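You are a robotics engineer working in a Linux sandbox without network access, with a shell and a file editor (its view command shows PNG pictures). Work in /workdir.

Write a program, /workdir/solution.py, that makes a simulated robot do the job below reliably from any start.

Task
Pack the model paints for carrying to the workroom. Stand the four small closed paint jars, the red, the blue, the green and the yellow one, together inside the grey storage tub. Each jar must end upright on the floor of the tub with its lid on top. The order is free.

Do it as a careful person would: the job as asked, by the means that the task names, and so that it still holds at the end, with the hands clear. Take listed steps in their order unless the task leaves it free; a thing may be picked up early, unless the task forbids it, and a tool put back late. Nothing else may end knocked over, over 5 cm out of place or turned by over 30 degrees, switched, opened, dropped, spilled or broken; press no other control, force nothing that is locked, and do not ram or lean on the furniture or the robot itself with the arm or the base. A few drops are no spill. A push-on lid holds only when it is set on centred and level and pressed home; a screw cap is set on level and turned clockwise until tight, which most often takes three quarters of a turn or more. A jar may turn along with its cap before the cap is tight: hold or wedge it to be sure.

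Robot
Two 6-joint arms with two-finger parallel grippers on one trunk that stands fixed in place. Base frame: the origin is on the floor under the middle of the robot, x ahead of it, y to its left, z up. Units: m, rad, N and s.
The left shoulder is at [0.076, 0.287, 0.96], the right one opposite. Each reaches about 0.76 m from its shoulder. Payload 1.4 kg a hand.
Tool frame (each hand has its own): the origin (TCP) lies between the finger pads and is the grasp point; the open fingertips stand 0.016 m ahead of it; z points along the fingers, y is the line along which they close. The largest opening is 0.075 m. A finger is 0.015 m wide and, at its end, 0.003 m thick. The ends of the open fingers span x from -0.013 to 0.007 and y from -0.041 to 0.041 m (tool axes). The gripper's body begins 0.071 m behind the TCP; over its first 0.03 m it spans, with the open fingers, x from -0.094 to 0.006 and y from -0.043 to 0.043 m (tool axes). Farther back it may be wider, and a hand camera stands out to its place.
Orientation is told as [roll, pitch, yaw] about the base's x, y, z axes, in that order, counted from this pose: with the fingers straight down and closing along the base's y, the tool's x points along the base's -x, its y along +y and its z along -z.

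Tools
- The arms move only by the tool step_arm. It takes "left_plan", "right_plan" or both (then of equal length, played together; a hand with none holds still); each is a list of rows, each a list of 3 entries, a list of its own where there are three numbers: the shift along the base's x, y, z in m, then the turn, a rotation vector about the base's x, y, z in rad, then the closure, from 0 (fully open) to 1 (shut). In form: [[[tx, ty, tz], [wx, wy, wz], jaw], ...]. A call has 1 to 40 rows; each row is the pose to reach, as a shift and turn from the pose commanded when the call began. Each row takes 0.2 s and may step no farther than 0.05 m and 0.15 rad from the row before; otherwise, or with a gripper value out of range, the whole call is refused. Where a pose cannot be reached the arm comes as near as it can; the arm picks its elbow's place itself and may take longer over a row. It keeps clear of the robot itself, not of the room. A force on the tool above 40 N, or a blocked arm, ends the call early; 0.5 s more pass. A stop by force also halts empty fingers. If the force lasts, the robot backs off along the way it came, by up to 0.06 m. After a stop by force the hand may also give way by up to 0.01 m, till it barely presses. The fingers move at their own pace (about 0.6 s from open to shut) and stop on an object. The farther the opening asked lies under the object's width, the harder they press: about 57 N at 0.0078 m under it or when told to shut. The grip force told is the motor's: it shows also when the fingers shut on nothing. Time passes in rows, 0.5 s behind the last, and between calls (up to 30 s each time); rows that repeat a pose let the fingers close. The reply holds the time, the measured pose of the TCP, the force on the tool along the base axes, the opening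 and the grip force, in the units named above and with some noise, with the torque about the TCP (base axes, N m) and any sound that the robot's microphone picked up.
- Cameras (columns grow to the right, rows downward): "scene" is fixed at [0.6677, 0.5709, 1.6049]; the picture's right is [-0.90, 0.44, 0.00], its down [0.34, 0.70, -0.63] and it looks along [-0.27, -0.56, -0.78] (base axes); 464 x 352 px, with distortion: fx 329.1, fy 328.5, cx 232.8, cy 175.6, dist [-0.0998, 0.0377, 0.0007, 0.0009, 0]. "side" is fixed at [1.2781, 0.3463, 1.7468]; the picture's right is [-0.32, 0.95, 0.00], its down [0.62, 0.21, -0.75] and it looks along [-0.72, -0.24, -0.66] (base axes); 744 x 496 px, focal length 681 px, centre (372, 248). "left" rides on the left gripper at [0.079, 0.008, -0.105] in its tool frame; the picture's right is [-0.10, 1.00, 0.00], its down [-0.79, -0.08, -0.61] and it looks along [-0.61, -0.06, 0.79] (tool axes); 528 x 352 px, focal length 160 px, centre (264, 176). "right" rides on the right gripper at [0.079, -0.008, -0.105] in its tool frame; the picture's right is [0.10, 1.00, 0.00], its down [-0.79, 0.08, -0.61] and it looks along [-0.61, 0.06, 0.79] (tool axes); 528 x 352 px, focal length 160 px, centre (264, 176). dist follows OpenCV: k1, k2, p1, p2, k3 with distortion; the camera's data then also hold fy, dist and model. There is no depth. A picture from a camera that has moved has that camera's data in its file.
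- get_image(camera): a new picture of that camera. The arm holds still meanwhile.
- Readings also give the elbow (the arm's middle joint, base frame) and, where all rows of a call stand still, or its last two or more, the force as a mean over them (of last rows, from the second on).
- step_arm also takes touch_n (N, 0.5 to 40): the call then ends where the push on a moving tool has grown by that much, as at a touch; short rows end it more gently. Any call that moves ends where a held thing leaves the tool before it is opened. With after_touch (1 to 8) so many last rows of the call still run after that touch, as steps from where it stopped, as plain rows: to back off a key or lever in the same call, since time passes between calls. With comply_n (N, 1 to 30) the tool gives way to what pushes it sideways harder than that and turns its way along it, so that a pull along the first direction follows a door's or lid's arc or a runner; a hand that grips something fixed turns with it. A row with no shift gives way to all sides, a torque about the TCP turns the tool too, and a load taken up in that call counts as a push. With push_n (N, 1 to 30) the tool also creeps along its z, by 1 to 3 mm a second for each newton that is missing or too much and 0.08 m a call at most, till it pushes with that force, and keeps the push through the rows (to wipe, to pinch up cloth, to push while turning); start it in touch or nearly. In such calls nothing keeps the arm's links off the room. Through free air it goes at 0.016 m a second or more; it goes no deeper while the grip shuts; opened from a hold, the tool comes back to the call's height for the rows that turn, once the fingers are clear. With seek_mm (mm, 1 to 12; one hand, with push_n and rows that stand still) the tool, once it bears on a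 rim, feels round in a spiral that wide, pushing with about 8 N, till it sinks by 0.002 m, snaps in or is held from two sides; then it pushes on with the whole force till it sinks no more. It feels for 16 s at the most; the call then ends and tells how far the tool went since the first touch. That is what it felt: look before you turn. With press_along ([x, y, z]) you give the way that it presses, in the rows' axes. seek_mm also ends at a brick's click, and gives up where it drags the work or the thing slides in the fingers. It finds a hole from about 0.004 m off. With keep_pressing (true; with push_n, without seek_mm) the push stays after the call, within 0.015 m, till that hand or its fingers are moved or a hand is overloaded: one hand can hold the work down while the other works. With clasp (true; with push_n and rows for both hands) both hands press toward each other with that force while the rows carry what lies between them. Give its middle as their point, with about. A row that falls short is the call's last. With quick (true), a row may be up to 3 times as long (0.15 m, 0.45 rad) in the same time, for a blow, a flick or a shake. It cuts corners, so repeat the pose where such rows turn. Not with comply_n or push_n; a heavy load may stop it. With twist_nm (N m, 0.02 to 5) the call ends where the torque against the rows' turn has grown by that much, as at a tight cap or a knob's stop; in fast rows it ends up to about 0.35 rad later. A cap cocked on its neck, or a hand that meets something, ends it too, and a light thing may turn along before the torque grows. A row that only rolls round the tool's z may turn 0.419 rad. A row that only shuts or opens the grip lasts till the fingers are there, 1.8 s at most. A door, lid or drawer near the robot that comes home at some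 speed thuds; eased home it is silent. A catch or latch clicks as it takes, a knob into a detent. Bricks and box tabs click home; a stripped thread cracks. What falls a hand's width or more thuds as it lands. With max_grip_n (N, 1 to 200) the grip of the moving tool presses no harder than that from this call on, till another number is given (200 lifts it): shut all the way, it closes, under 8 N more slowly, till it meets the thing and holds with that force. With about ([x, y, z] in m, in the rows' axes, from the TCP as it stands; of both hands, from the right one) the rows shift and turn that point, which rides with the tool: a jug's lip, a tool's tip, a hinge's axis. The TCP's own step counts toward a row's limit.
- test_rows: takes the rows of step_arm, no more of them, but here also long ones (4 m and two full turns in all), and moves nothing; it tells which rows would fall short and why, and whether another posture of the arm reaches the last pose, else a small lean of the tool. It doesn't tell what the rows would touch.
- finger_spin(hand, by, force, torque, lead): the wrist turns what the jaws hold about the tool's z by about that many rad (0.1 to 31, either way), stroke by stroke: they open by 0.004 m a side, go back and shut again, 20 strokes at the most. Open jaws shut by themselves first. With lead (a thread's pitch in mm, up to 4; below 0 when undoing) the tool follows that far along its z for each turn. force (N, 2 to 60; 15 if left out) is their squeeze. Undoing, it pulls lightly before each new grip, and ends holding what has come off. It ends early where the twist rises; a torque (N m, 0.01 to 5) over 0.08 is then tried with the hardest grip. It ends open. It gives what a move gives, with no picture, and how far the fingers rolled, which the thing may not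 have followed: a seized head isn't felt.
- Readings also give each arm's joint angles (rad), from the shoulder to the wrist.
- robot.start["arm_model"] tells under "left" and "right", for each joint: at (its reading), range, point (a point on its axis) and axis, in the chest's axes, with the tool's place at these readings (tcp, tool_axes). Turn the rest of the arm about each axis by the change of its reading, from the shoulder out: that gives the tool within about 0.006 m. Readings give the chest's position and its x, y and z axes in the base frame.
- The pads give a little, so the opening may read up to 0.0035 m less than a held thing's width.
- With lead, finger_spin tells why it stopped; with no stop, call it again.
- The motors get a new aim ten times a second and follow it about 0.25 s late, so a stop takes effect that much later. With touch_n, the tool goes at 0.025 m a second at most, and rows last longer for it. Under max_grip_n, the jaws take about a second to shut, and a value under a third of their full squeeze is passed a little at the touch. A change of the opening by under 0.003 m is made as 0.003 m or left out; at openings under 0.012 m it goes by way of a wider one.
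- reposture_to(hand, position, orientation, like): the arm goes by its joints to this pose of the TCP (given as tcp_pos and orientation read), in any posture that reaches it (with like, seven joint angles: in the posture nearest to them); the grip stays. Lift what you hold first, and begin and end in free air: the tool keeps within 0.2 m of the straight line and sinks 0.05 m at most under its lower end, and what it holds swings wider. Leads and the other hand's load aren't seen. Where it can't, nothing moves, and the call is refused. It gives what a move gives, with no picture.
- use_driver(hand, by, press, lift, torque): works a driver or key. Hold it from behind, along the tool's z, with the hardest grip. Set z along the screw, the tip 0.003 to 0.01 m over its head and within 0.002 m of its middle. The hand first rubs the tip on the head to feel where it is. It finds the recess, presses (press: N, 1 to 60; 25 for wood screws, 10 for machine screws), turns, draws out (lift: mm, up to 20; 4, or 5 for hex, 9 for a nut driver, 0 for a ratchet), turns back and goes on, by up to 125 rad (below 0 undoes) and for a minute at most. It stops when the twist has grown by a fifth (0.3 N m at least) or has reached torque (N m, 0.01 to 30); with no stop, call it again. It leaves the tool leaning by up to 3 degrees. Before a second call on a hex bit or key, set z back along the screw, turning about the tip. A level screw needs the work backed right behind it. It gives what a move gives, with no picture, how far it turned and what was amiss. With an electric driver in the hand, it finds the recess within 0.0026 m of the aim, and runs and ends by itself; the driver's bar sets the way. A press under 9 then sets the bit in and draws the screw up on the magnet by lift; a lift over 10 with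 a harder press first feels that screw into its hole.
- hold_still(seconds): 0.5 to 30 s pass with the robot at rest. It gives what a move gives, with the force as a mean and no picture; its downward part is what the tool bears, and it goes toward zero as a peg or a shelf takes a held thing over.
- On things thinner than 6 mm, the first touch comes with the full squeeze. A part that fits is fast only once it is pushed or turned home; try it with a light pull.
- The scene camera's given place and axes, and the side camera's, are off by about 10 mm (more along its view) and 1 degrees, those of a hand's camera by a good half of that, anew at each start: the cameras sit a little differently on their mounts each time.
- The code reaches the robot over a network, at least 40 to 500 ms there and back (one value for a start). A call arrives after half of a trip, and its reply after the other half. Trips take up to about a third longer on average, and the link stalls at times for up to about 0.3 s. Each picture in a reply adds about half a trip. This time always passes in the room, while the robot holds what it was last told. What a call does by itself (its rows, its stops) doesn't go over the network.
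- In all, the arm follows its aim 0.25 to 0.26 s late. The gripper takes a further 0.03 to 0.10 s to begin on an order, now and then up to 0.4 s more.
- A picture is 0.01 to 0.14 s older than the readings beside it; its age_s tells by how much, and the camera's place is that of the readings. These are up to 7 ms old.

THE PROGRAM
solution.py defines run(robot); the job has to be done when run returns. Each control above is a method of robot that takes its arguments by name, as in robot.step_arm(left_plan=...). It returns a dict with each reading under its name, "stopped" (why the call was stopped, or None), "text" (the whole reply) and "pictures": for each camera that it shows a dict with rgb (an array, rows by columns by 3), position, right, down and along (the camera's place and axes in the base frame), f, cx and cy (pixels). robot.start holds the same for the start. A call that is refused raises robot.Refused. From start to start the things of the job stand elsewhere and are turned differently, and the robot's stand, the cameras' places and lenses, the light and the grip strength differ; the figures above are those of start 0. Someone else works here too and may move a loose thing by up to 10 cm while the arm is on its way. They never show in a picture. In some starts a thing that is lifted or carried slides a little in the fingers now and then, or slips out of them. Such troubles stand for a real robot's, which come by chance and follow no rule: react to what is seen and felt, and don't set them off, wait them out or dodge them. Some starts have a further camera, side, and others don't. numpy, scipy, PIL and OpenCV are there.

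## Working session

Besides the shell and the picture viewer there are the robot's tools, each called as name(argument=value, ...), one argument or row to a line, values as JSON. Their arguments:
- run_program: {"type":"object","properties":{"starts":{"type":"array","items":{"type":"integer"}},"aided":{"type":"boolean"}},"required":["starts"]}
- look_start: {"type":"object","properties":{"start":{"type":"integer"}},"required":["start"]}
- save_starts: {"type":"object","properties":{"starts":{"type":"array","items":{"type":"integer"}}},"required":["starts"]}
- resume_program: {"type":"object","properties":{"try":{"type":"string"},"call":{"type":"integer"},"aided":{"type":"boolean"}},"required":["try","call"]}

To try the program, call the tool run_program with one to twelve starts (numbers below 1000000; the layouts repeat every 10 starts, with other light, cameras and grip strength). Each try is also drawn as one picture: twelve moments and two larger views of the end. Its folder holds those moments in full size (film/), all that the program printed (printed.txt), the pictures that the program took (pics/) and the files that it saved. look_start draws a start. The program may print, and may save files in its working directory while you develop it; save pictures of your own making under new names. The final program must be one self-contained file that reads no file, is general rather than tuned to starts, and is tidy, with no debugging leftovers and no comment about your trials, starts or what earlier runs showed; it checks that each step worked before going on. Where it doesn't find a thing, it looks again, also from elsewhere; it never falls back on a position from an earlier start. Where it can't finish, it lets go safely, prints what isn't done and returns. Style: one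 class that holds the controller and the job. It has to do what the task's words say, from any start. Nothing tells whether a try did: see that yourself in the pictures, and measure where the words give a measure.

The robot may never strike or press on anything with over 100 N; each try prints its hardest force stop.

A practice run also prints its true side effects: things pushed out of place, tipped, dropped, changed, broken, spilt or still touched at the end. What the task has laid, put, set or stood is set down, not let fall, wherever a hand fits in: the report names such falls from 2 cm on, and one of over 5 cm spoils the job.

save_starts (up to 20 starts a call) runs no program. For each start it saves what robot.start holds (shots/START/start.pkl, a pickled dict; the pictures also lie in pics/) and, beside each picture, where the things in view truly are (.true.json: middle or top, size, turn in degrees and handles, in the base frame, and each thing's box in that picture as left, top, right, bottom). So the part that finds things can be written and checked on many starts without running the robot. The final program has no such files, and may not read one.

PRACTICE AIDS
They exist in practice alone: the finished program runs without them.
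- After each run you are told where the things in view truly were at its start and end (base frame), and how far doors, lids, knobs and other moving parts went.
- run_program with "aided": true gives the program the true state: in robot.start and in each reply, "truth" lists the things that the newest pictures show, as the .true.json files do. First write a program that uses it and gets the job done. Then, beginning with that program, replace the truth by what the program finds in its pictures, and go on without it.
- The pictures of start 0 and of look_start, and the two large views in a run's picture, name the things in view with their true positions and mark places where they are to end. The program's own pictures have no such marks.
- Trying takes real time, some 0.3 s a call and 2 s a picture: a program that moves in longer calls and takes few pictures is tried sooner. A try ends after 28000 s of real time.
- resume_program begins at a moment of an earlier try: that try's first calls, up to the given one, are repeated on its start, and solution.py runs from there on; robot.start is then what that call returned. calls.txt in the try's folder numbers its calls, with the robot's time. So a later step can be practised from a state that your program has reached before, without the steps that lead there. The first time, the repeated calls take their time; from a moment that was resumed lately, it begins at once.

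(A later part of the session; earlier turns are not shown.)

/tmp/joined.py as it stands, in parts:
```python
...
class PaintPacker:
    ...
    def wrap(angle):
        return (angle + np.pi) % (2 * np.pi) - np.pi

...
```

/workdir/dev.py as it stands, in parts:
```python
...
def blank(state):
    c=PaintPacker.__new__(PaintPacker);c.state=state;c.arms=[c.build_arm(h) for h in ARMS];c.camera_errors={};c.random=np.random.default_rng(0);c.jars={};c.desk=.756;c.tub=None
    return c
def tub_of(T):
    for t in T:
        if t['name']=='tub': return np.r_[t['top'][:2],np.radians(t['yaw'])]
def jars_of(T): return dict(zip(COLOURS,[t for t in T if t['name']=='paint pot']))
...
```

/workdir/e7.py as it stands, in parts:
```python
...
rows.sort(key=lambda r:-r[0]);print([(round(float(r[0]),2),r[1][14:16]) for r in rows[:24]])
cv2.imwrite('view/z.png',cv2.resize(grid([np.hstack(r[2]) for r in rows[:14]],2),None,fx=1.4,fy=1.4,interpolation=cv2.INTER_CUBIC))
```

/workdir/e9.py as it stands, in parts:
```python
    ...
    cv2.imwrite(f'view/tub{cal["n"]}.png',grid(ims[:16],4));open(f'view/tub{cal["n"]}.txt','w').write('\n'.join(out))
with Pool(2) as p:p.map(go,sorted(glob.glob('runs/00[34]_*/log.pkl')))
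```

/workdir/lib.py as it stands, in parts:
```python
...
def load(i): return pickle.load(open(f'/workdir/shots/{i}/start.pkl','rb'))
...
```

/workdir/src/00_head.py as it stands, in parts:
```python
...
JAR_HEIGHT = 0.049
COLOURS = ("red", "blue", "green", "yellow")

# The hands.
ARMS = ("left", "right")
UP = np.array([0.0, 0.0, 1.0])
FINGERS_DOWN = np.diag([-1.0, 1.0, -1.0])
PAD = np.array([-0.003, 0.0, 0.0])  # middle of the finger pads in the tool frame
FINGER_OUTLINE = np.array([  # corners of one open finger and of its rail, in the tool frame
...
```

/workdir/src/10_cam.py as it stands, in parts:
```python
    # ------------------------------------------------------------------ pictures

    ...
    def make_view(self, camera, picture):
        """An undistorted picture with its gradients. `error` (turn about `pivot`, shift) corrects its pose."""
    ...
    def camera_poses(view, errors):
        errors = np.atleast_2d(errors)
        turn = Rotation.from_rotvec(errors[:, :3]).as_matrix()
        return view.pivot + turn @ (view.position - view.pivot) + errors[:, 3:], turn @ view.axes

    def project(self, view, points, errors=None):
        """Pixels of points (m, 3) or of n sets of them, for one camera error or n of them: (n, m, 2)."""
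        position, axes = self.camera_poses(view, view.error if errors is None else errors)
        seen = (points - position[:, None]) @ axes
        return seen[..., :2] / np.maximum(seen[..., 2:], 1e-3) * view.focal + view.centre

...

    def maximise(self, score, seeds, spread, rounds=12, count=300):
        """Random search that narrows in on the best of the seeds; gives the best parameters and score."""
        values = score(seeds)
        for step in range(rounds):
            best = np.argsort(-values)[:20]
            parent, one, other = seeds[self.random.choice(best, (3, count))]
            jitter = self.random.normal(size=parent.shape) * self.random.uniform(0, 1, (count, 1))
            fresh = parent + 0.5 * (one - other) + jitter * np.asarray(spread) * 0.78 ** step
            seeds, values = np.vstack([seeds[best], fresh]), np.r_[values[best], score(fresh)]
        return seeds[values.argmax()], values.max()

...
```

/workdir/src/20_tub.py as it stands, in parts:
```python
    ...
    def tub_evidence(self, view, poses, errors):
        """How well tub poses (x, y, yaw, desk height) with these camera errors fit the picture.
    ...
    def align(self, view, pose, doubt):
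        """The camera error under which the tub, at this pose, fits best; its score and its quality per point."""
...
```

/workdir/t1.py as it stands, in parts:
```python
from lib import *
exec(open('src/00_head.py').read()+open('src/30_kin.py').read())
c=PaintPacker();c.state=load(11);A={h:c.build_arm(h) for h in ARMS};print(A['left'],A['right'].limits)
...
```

View /workdir/view/tub3.png

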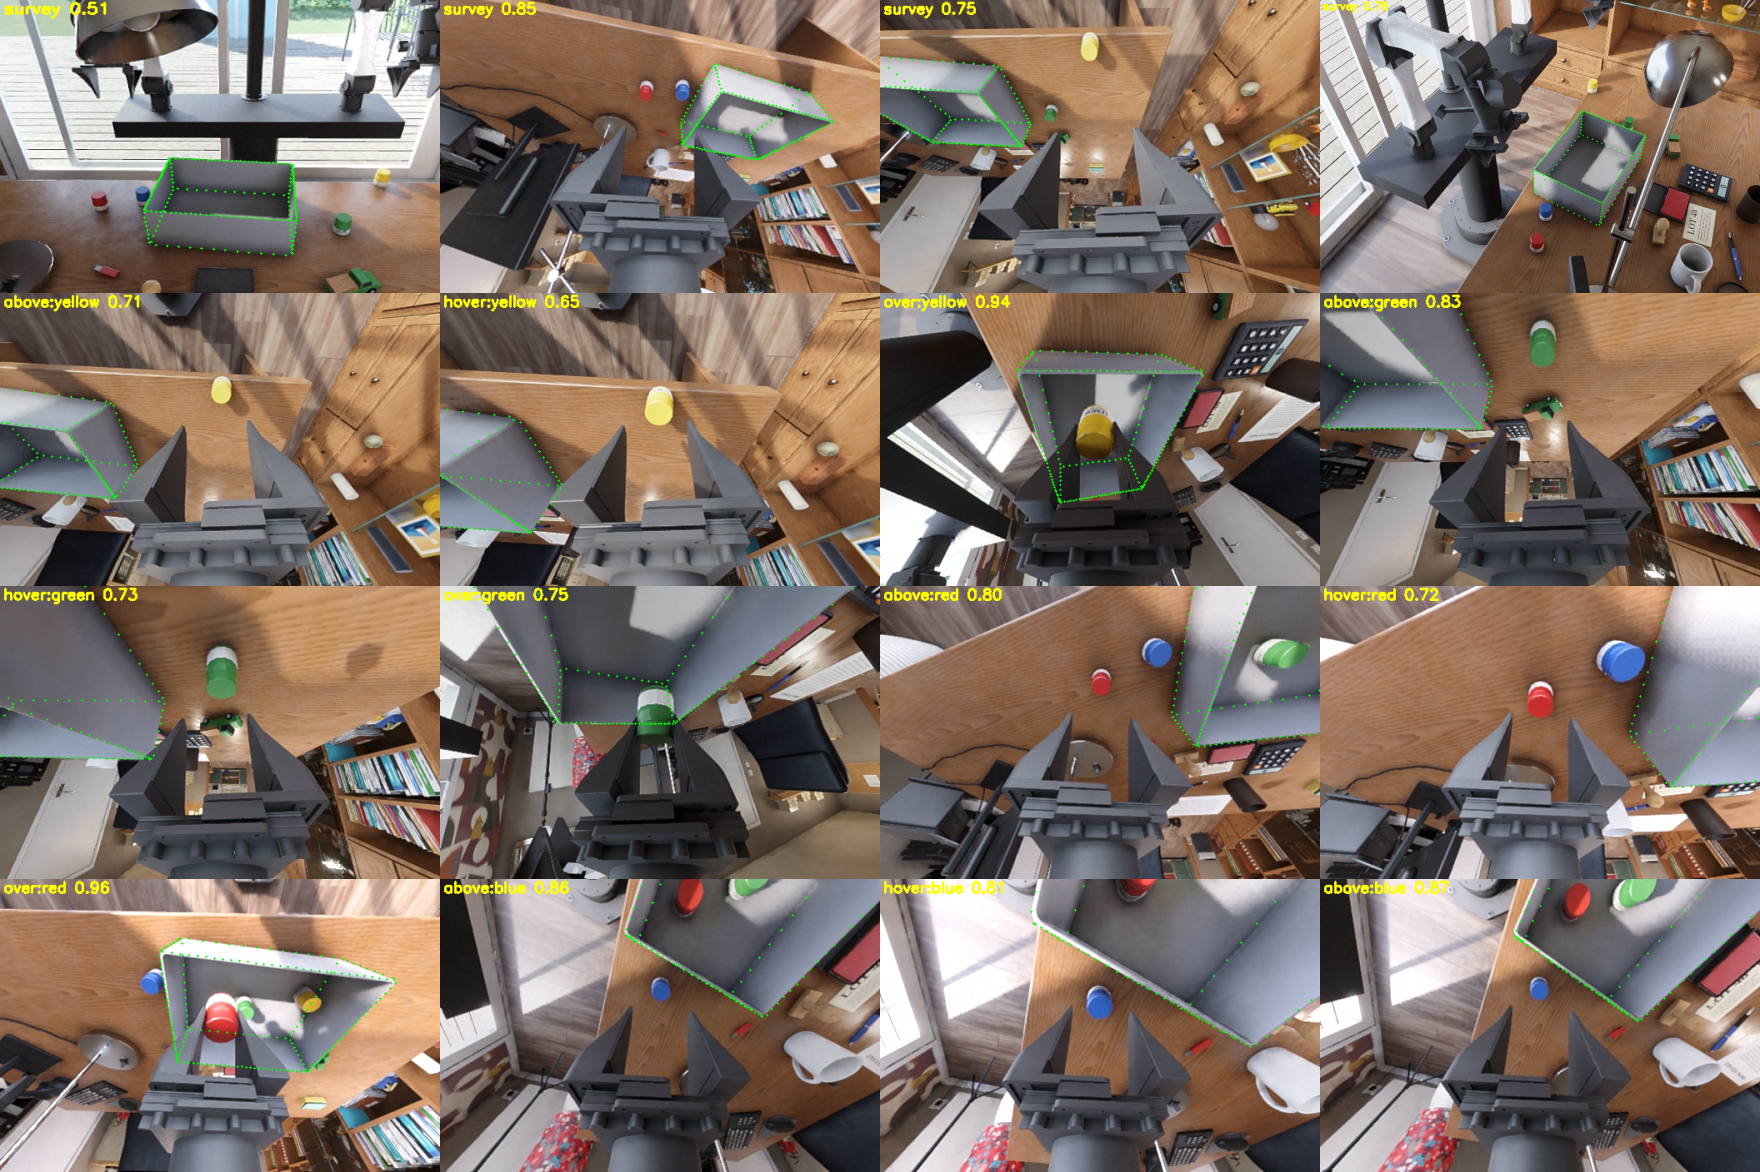

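```bash
cd /workdir; export OMP_NUM_THREADS=1 OPENBLAS_NUM_THREADS=1; awk '{if ($(NF-1)<0.5) print FILENAME,$0}' view/tub*.txt | head -20
sed -i 's/rounds=12, count=300/rounds=16, count=300/; s/0.78 \*\* step/0.8 ** step/' src/10_cam.py
cat >> src/20_tub.py <<'E'
    def search_tub(self, view, low, high):
        """The tub pose within these bounds that fits one picture best, with the camera error, and its quality."""
        poses = self.random.uniform(low, high, (12000, 4))
        values = np.concatenate([self.tub_evidence(view, part, view.error[None])[0] for part in np.split(poses, 6)])
        doubt = HAND_DOUBT if view.arm else FIXED_DOUBT

        def score(both):
            stray = np.maximum(np.maximum(low - both[:, :4], both[:, :4] - high), 0)[:, [0, 1, 3]].sum(axis=1)
            return (self.tub_evidence(view, both[:, :4], both[:, 4:])[0] - 2000 * stray
                    - 0.5 * (((both[:, 4:] - view.error) / doubt) ** 2).sum(axis=1))

        fits = []
        for _ in range(3):
            best = poses[values.argmax()]
            alike = (np.hypot(*(poses - best)[:, :2].T) < 0.1) & (np.abs(np.sin(poses[:, 2] - best[2])) < 0.5)
            seeds = poses[np.argsort(-np.where(alike, values, -np.inf))[:20]]
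            spread = np.r_[0.015, 0.015, 0.12, 0.05 * (high[3] - low[3]), 0.5 * doubt]
            fits.append(self.maximise(score, np.c_[seeds, np.tile(view.error, (20, 1))], spread, rounds=22))
            values[alike] = -np.inf
        both = max(fits, key=lambda fit: fit[1])[0]
        evidence, in_view = self.tub_evidence(view, both[None, :4], both[None, 4:])
        return SimpleNamespace(view=view, pose=both[:4], error=both[4:], doubt=doubt,
                               quality=evidence[0] / max(in_view[0], 45))

    def error_for(self, fit, pose):
        """The camera error that explains the same picture if the tub stands at another pose."""
        turn = Rotation.from_euler("z", self.wrap(2 * (pose[2] - fit.pose[2])) / 2)
        pivot = turn.apply(fit.view.pivot + fit.error[3:] - fit.pose[[0, 1, 3]]) + pose[[0, 1, 3]]
        return np.r_[(turn * Rotation.from_rotvec(fit.error[:3])).as_rotvec(), pivot - fit.view.pivot]

    def adopt_error(self, view, error):
        view.error = error
        if view.arm:
            view.arm.error = error
        else:
            self.camera_errors[view.name] = error

    def find_tub(self, views):
        """Sets the tub's pose and the desk's height from the pictures that agree on them."""
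        heights = DESK_RANGE if self.desk is None else (self.desk - 0.01, self.desk + 0.01)
        low, high = np.array([0.25, -0.35, 0, heights[0]]), np.array([0.8, 0.35, np.pi, heights[1]])
        fits = [fit for fit in (self.search_tub(view, low, high) for view in views) if fit.quality > 0.35]
        groups = [[fit for fit in fits if np.linalg.norm(self.error_for(fit, lead.pose) / fit.doubt) < 8]
                  for lead in fits]
        group = max(groups, key=lambda members: sum(fit.quality for fit in members), default=[])
        if sum(fit.quality for fit in group) < 0.9:
            return False
        pose = least_squares(lambda pose: np.concatenate([self.error_for(fit, pose) / fit.doubt for fit in group]),
                             group[0].pose, x_scale=0.01, loss="soft_l1", f_scale=2).x
        self.tub, self.desk = pose[:3], pose[3]
        for fit in group:
            self.adopt_error(fit.view, self.error_for(fit, pose))
        for view in views:
            self.anchor(view, 0.7)
        return True

    def anchor(self, view, looseness=1.0):
        """Corrects the pose of a picture, and of the hand that took it, by the tub. Tells how well that fits."""
        doubt = looseness * (HAND_DOUBT if view.arm else FIXED_DOUBT)
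        error, _, quality = self.align(view, np.r_[self.tub, self.desk], doubt)
        if quality > 0.35:
            self.adopt_error(view, error)
        return quality

E
python3 - <<'E'
p='src/00_head.py';s=open(p).read()
s=s.replace('''"yellow")\n''','''"yellow")
DESK_RANGE = (0.68, 0.84)  # heights at which the desk's top is looked for

# How far a camera may truly be from where it is told to be: turn (rad), then shift (m).
HAND_DOUBT = np.repeat([0.04, 0.006], 3)
FIXED_DOUBT = np.repeat([0.015, 0.012], 3)
''')
open(p,'w').write(s)
E
cat > e10.py <<'E'
from dev import *
from multiprocessing import Pool
def go(f):
    L=pickle.load(open(f,'rb'));cal=pickle.load(open(f.replace('log','cal'),'rb'));c=blank(load(cal['n']));c.desk=None
    for a,m in zip(c.arms,cal['mount']):a.mount=m
    V=[]
    for tag,cam,o,st in L[:3]:
        c.state=st;V.append(c.make_view(cam,o['pictures'][cam]))
    tr=np.r_[tub_of(o['truth']),.756];F=[];orig=c.search_tub
    c.search_tub=lambda *a:(F.append(orig(*a)),F[-1])[1]
    t=time.time();ok=c.find_tub(V);d=lambda p:np.r_[(p-tr)[[0,1,3]]*1000,np.degrees(c.wrap(2*(p[2]-tr[2]))/2)].round().astype(int)
    return '%d %s %s %.1fs | '%(cal['n'],ok,d(np.r_[c.tub,c.desk]) if ok else '',time.time()-t)+' '.join('%s %.2f'%(d(x.pose),x.quality) for x in F)
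with Pool(2) as p:print('\n'.join(p.map(go,sorted(glob.glob('runs/00[34]_*/log.pkl')))))
E
python3 e10.py
cat > e11.py <<'E'
from dev import *
H={k:np.zeros((360,100)) for k in COLOURS+('bg',)}
for f in sorted(glob.glob('runs/00[34]_*/log.pkl')):
    L=pickle.load(open(f,'rb'));cal=pickle.load(open(f.replace('log','cal'),'rb'));c=blank(load(cal['n']))
    for a,m in zip(c.arms,cal['mount']):a.mount=m
    for (tag,cam,o,st),(e,q) in zip(L,cal['E']):
        if not q or q<.5: continue
        c.state=st;v=c.make_view(cam,o['pictures'][cam]);v.error=e
        hsv=cv2.cvtColor(cv2.GaussianBlur(v.rgb.astype(np.float32)/255,(0,0),.6),cv2.COLOR_RGB2HSV);near=np.zeros(hsv.shape[:2],np.uint8);ex=near.copy();M={}
        for col,t in jars_of(o['truth']).items():
            P=np.array(t['centre']);pos,ax=c.camera_poses(v,e);z=(P-pos[0])@ax[0,:,2]
            if z<.08: continue
            r=v.focal[0]*.016/z;u=tuple(int(round(x)) for x in c.project(v,(P+[0,0,.014])[None])[0,0])
            M[col]=cv2.circle(np.zeros_like(near),u,int(r*.6),1,-1);cv2.circle(near,u,int(r*6),1,-1);cv2.circle(ex,u,int(r*2.8+2),1,-1)
        M['bg']=near&(1-ex)
        for k,m in M.items():
            x=hsv[(m>0)&(v.hidden==0)&(hsv[...,2]>.08)]
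            if len(x) and (k=='bg' or np.median(x[:,1])>.25): np.add.at(H[k],((x[:,0].astype(int)+40)%360,np.clip((x[:,1]*100).astype(int),0,99)),1/len(x))
im=np.zeros((100,360,3));im[...,0]=np.clip(np.log10(H['bg'].T+1e-9)/3+1.1,0,1);im[...,2]=im[...,1]=np.clip(np.log10(sum(H[k] for k in COLOURS).T+1e-9)/2+1.1,0,1)
im=cv2.resize((im[:,:300]*255).astype(np.uint8),None,fx=5,fy=4,interpolation=0)
for h in range(-40,260,10): cv2.putText(im,str(h),((h+40)*5,396),0,.4,(255,255,255));cv2.line(im,((h+40)*5,0),((h+40)*5,400),(70,70,70))
for s in range(0,100,20): cv2.line(im,(0,s*4),(1500,s*4),(70,70,70))
cv2.imwrite('view/z.png',im)
E
python3 e11.py
```

```text
view/tub1.txt hover:red     right [ 0.4  1.8 -0.2] [-4.  0.  1.] 10.7 0.43 0.3s
view/tub2.txt hover:red     right [-0.   0.5 -2.4] [ 2. -3.  4.] 11.9 0.49 0.3s
view/tub2.txt hover:blue    right [ 1.8  0.7 -3.5] [-4.  1. -2.] 7.4 0.30 0.3s
view/tub2.txt above:yellow  left  [-0.4  1.3 -2.1] [ 2.  4. -1.] -0.0 0.00 0.3s
view/tub2.txt hover:yellow  left  [-0.4  1.3 -2.1] [ 2.  4. -1.] -0.0 0.00 0.3s
view/tub2.txt lift:yellow   left  [-0.4  1.3 -2.1] [ 2.  4. -1.] -0.0 0.00 0.3s
view/tub3.txt final         scene [-0.7  1.   0.5] [ 7. -6.  6.] 35.8 0.48 0.2s
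view/tub5.txt above:green   left  [-1.1 -1.5  1.2] [0. 1. 6.] 10.3 0.42 0.4s
view/tub5.txt hover:green   left  [-0.6 -1.9  1.3] [1. 2. 5.] 5.3 0.21 0.4s
view/tub5.txt lift:green    left  [-0.7 -1.7  1.2] [-0.  1.  6.] 8.9 0.36 0.3s
view/tub6.txt hover:blue    right [-0.9  2.3 -0.7] [0. 1. 1.] 8.8 0.35 0.2s
view/tub7.txt above:red     right [-0.6 -2.  -1. ] [-0. -3.  4.] -0.0 0.00 0.3s
view/tub7.txt hover:red     right [-1.7 -1.8 -0.3] [-2. -5.  4.] 3.9 0.17 0.3s
view/tub7.txt lift:red      right [-0.1 -1.3 -0.6] [-1. -2.  5.] 0.3 0.02 0.4s
view/tub8.txt above:green   left  [-1.7 -3.7  0.7] [-3.  2.  8.] 9.7 0.40 0.3s
view/tub8.txt hover:green   left  [-1.4 -3.5  0.9] [-2.  1.  8.] 3.5 0.14 0.3s
view/tub8.txt lift:green    left  [-1.8 -3.6  1.3] [-3.  2. 11.] 9.7 0.40 0.3s
view/tub9.txt hover:green   left  [ 0.8 -1.6  2.4] [1. 3. 3.] 4.9 0.20 0.3s
0 True [ 2  1 -9 -1] 7.0s | [  0 -11 -15   0] 0.75 [-13   7  -5   2] 0.85 [ 10   6 -10   0] 0.79
4 True [ 10   2 -15   0] 7.2s | [ -7  13 -26  -1] 0.75 [31 -3 -6 -2] 0.68 [ 16   3 -18   1] 0.79
1 True [ 7 -3 -6  1] 7.3s | [ 5 -6 -9  0] 0.62 [18 -1 -5  1] 0.68 [17 -4 -6  4] 0.75
10 True [ 1  1 -7  0] 7.0s | [-10 -19  -5   0] 0.63 [-16   9  -7   2] 0.82 [13  7 -8  1] 0.80
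14 True [  4  -1 -13  -1] 6.6s | [ -9 -17   5   0] 0.95 [14  0 -8 -2] 0.76 [ 17   4 -22   1] 0.79
2 True [ 2 -3 -6 -1] 7.6s | [-10 -16   0  -2] 0.57 [-20  12  -5   3] 0.87 [19 10 -8  2] 0.78
3 True [ 1  2 -8 -1] 7.1s | [  6  12 -22  -1] 0.50 [13 -5 -2 -3] 0.85 [-32 -10 -10  -5] 0.76
5 True [ -1   2 -12   0] 7.1s | [-10  15 -37   0] 0.62 [ 6 -1 -2 -1] 0.83 [  5   5 -15   1] 0.79
6 True [ 0 -2 -4  0] 7.7s | [-12  -2 -16  -1] 0.72 [-3  3  0  1] 0.77 [-2 -5 -5  0] 0.76
7 True [ 0  1 -3 -1] 7.6s | [-10   7  11  -2] 0.76 [ 1  2 -7  0] 0.84 [6 2 0 0] 0.89
8 True [  1  -2 -10   0] 6.9s | [-13 -11 -10   0] 0.83 [-6  5 -1  1] 0.86 [ 12   0 -21   1] 0.75
9 True [ 1  0 -5  0] 7.5s | [-12 -11  -7   1] 0.68 [-10   9  -5   3] 0.84 [-12  -6  -5  -2] 0.87
```

View /workdir/view/z.png

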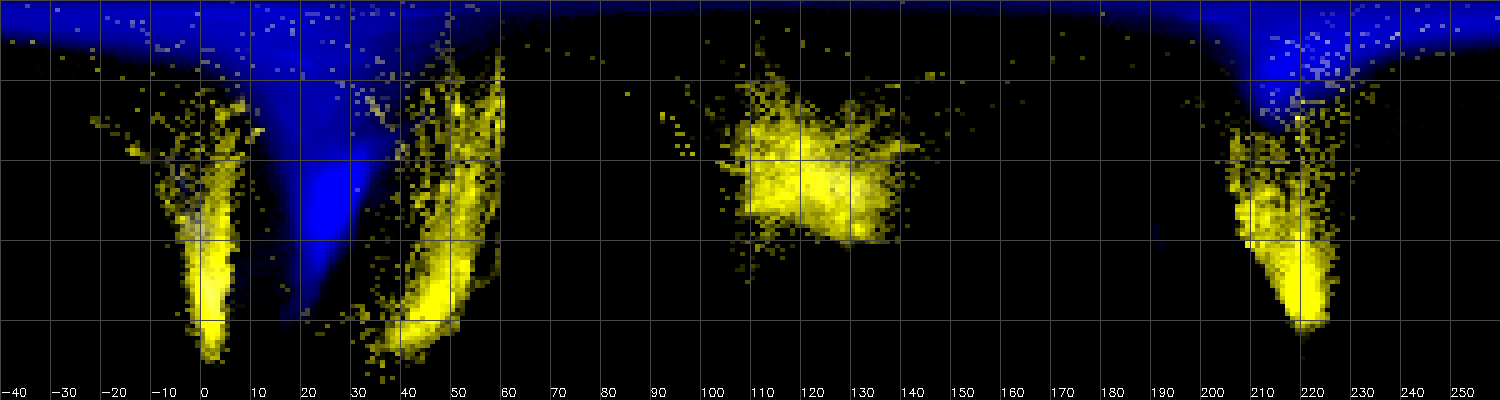

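```bash
cd /workdir && ls -la . src runs && cat src/00_head.py src/10_cam.py
```

```text
.:
total 136
drwxr-xr-x  8 agent agent  4096 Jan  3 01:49 .
drwxr-xr-x 22 root  root   4096 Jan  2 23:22 ..
-rw-r--r--  1 agent agent  7101 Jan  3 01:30 aided.py
-rw-r--r--  1 agent agent  1698 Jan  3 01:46 dev.py
-rw-r--r--  1 agent agent  1211 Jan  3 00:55 e1.py
-rw-r--r--  1 agent agent   823 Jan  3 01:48 e10.py
-rw-r--r--  1 agent agent  1741 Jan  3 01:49 e11.py
-rw-r--r--  1 agent agent   276 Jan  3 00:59 e2.py
-rw-r--r--  1 agent agent   479 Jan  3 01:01 e3.py
-rw-r--r--  1 agent agent   695 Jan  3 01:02 e4.py
-rw-r--r--  1 agent agent  3071 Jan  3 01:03 e5.py
-rw-r--r--  1 agent agent  2366 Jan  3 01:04 e6.py
-rw-r--r--  1 agent agent   905 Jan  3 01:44 e7.py
-rw-r--r--  1 agent agent   951 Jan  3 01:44 e8.py
-rw-r--r--  1 agent agent  1304 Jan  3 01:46 e9.py
-rw-r--r--  1 agent agent  1610 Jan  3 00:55 lib.py
-rw-r--r--  1 agent agent   833 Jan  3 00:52 mont.py
drwxr-xr-x  2 agent agent  4096 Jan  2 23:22 pics
drwxr-xr-x 15 agent agent  4096 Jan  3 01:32 runs
drwxr-xr-x 22 agent agent  4096 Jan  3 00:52 shots
-rw-r--r--  1 agent agent 21500 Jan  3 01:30 solution.py
drwxr-xr-x  2 agent agent  4096 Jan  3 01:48 src
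drwxr-xr-x  3 agent agent  4096 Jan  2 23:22 start0
-rw-r--r--  1 agent agent   909 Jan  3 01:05 t1.py
-rw-r--r--  1 agent agent  1163 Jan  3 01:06 t2.py
drwxr-xr-x  2 agent agent  4096 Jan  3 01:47 view
-rw-r--r--  1 agent agent  1133 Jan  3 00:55 z.py

runs:
total 60
drwxr-xr-x 15 agent agent 4096 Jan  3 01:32 .
drwxr-xr-x  8 agent agent 4096 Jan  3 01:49 ..
drwxr-xr-x  4 agent agent 4096 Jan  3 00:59 002_start11
drwxr-xr-x  4 agent agent 4096 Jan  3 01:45 003_start0
drwxr-xr-x  4 agent agent 4096 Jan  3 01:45 003_start4
drwxr-xr-x  4 agent agent 4096 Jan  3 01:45 004_start1
drwxr-xr-x  4 agent agent 4096 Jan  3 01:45 004_start10
drwxr-xr-x  4 agent agent 4096 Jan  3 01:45 004_start14
drwxr-xr-x  4 agent agent 4096 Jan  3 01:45 004_start2
drwxr-xr-x  4 agent agent 4096 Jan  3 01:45 004_start3
drwxr-xr-x  4 agent agent 4096 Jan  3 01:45 004_start5
drwxr-xr-x  4 agent agent 4096 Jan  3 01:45 004_start6
drwxr-xr-x  4 agent agent 4096 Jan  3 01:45 004_start7
drwxr-xr-x  4 agent agent 4096 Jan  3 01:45 004_start8
drwxr-xr-x  4 agent agent 4096 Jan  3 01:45 004_start9

src:
total 48
drwxr-xr-x 2 agent agent 4096 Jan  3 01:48 .
drwxr-xr-x 8 agent agent 4096 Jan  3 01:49 ..
-rw-r--r-- 1 agent agent 1716 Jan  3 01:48 00_head.py
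-rw-r--r-- 1 agent agent 6866 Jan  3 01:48 10_cam.py
-rw-r--r-- 1 agent agent 7613 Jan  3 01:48 20_tub.py
-rw-r--r-- 1 agent agent 4110 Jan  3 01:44 30_kin.py
-rw-r--r-- 1 agent agent 9226 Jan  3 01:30 40_plan.py
"""Stands the red, blue, green and yellow paint jars upright in the grey storage tub."""
from types import SimpleNamespace

import cv2
import numpy as np
from scipy.optimize import least_squares
from scipy.spatial.transform import Rotation

# Sizes of the things of the job, in metres.
TUB_HALF = np.array([0.15, 0.11])
TUB_HEIGHT = 0.11
TUB_WALL = 0.003
TUB_FLOOR = 0.004
JAR_RADIUS = 0.0175
JAR_HEIGHT = 0.049
COLOURS = ("red", "blue", "green", "yellow")
DESK_RANGE = (0.68, 0.84)  # heights at which the desk's top is looked for

# How far a camera may truly be from where it is told to be: turn (rad), then shift (m).
HAND_DOUBT = np.repeat([0.04, 0.006], 3)
FIXED_DOUBT = np.repeat([0.015, 0.012], 3)

# The hands.
ARMS = ("left", "right")
UP = np.array([0.0, 0.0, 1.0])
FINGERS_DOWN = np.diag([-1.0, 1.0, -1.0])
PAD = np.array([-0.003, 0.0, 0.0])  # middle of the finger pads in the tool frame
FINGER_OUTLINE = np.array([  # corners of one open finger and of its rail, in the tool frame
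    [4.2, 37.4, 16.5], [11.2, 37.7, -58.9], [-6.1, 37.4, 16.0], [-44.4, 37.5, -39.2],
    [6.6, 39.8, 14.2], [8.5, 43.4, -15.0], [10.6, 58.4, -57.2], [11.0, 58.4, -74.0],
    [-1.0, 42.7, -70.6], [-2.3, 42.8, -80.6], [-0.5, 30.2, -70.5]]) / 1000
FINGER_EDGES = ((0, 1), (2, 3), (4, 5), (5, 6), (8, 9), (8, 10))
FULL_GAP = 0.075
PICK_GAP = 0.062
RELEASE_GAP = 0.054
GRIP_HEIGHT = 0.034  # of the pads over the foot of a jar
GRIP_FORCE = 35.0
CARRY_HEIGHT = 0.175  # of the pads over the desk
JOINT_MARGIN = 0.04
PITCHES = np.arange(-25, 51, 5)  # forward leans of the fingers that are considered, in degrees


class PaintPacker:
    """Finds the tub and the jars, plans the grips, drives the arms and checks the result."""

    # ------------------------------------------------------------------ pictures

    def read_pose(self, arm):
        """TCP and tool axes as the motors tell them."""
        turn = Rotation.from_euler("xyz", self.state[arm.name + "_orientation"])
        return np.array(self.state[arm.name + "_tcp_pos"]), turn.as_matrix() @ FINGERS_DOWN

    def true_pose(self, arm):
        """TCP and tool axes, corrected by what the hand's camera has shown."""
        tcp, axes = self.read_pose(arm)
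        return tcp + arm.error[3:], Rotation.from_rotvec(arm.error[:3]).as_matrix() @ axes

    def look(self, camera):
        return self.make_view(camera, self.robot.get_image(camera=camera)["pictures"][camera])

    def make_view(self, camera, picture):
        """An undistorted picture with its gradients. `error` (turn about `pivot`, shift) corrects its pose."""
        rgb = np.ascontiguousarray(picture["rgb"], dtype=np.uint8)
        focal = np.array([picture["f"], picture.get("fy", picture["f"])])
        centre = np.array([picture["cx"], picture["cy"]]) - 0.5
        if picture.get("dist") is not None:
            matrix = np.array([[focal[0], 0, centre[0]], [0, focal[1], centre[1]], [0, 0, 1]])
            rgb = cv2.undistort(rgb, matrix, np.array(picture["dist"], float))
        lab = cv2.cvtColor(rgb.astype(np.float32) / 255, cv2.COLOR_RGB2LAB)
        lab = cv2.GaussianBlur(lab, (0, 0), 0.9)
        view = SimpleNamespace(
            name=camera, rgb=rgb, focal=focal, centre=centre, arm=None, tints={},
            gradient=[cv2.Sobel(lab, -1, 1, 0) / 8, cv2.Sobel(lab, -1, 0, 1) / 8],
            axes=np.array([picture["right"], picture["down"], picture["along"]], float).T,
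            position=np.array(picture["position"], float), hidden=np.zeros(rgb.shape[:2], np.float32))
        view.pivot, view.error = view.position, self.camera_errors.get(camera, np.zeros(6))
        for arm in self.arms:
            if arm.name == camera:
                view.arm, view.error, view.gap = arm, arm.error, self.state[camera + "_finger_gap"]
                view.pivot, view.tool = self.read_pose(arm)
                view.position = view.position + view.tool @ arm.mount
                self.mask_hand(view)
        return view

    @staticmethod
    def camera_poses(view, errors):
        errors = np.atleast_2d(errors)
        turn = Rotation.from_rotvec(errors[:, :3]).as_matrix()
        return view.pivot + turn @ (view.position - view.pivot) + errors[:, 3:], turn @ view.axes

    def project(self, view, points, errors=None):
        """Pixels of points (m, 3) or of n sets of them, for one camera error or n of them: (n, m, 2)."""
        position, axes = self.camera_poses(view, view.error if errors is None else errors)
        seen = (points - position[:, None]) @ axes
        return seen[..., :2] / np.maximum(seen[..., 2:], 1e-3) * view.focal + view.centre

    def rays(self, view, pixels):
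        """The camera's place and the unit directions through these pixels."""
        position, axes = self.camera_poses(view, view.error)
        flat = (np.asarray(pixels, float) - view.centre) / view.focal
        directions = flat @ axes[0, :, :2].T + axes[0, :, 2]
        return position[0], directions / np.linalg.norm(directions, axis=-1, keepdims=True)

    @staticmethod
    def sample(image, pixels, outside=0.0):
        return cv2.remap(image, np.clip(pixels, -9, 9999).astype(np.float32), None, cv2.INTER_LINEAR,
                         borderMode=cv2.BORDER_CONSTANT, borderValue=outside)

    def edge_support(self, view, pixels, further):
        """From 0 to 1: how clearly an edge runs from each pixel toward its `further` one."""
        along = further - pixels
        along = (along / (np.linalg.norm(along, axis=-1, keepdims=True) + 1e-9)).astype(np.float32)
        du, dv = (self.sample(gradient, pixels) for gradient in view.gradient)
        across, lengthwise = du * along[..., 1:] - dv * along[..., :1], du * along[..., :1] + dv * along[..., 1:]
        across, lengthwise = (np.sqrt(np.einsum("...k,...k", part, part)) for part in (across, lengthwise))
        return np.maximum(across - 2 * lengthwise, 0) / (across + 1.5)

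    def maximise(self, score, seeds, spread, rounds=16, count=300):
        """Random search that narrows in on the best of the seeds; gives the best parameters and score."""
        values = score(seeds)
        for step in range(rounds):
            best = np.argsort(-values)[:20]
            parent, one, other = seeds[self.random.choice(best, (3, count))]
            jitter = self.random.normal(size=parent.shape) * self.random.uniform(0, 1, (count, 1))
            fresh = parent + 0.5 * (one - other) + jitter * np.asarray(spread) * 0.8 ** step
            seeds, values = np.vstack([seeds[best], fresh]), np.r_[values[best], score(fresh)]
        return seeds[values.argmax()], values.max()

    @staticmethod
    def along_segments(starts, ends, count):
        """Evenly spaced points on each segment, and for each a point a little further along."""
        shares = ((np.arange(count) + 0.5) / count)[:, None]
        return [(starts[:, None] + (shares + extra) * (ends - starts)[:, None]).reshape(-1, 3) for extra in (0, 0.01)]

    def mask_hand(self, view):
        """Marks the pixels that the hand itself covers in its camera's picture."""
        finger = FINGER_OUTLINE[:8] - [0, (FULL_GAP - view.gap) / 2, 0]
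        body = self.combinations([0.012, -0.09], [-0.045, 0.045], [-0.062, -0.1])
        motor = self.combinations([-0.015, -0.07], [-0.03, 0.03], [-0.1, -0.16])
        for part in (finger, finger * [1, -1, 1], body, motor):
            pixels = self.project(view, view.pivot + part @ view.tool.T, np.zeros(6))[0]
            cv2.fillConvexPoly(view.hidden, cv2.convexHull(pixels.round().astype(np.int32)), 1.0)
        view.hidden = cv2.dilate(view.hidden, np.ones((3, 3), np.uint8))

    def calibrate_mount(self, arm, views):
        """Finds where the camera truly sits on the hand, from the outline of the open fingers."""
        starts, ends = (np.vstack([FINGER_OUTLINE[list(index)] * [1, side, 1] for side in (1, -1)])
                        for index in zip(*FINGER_EDGES))
        outline = self.along_segments(starts, ends, 10)

        def score(shifts):
            total = -0.003 * ((shifts / 0.006) ** 2).sum(axis=1)
            for view in views:
                errors = np.c_[np.zeros_like(shifts), shifts @ view.tool.T]
                pixels = (self.project(view, view.pivot + points @ view.tool.T, errors) for points in outline)
                total += self.edge_support(view, *pixels).mean(axis=1) / len(views)
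            return total

        shift, quality = self.maximise(score, self.random.normal(size=(5000, 3)) * 0.006, 0.002)
        if quality > 0.3:
            arm.mount = arm.mount + shift
        return quality
```

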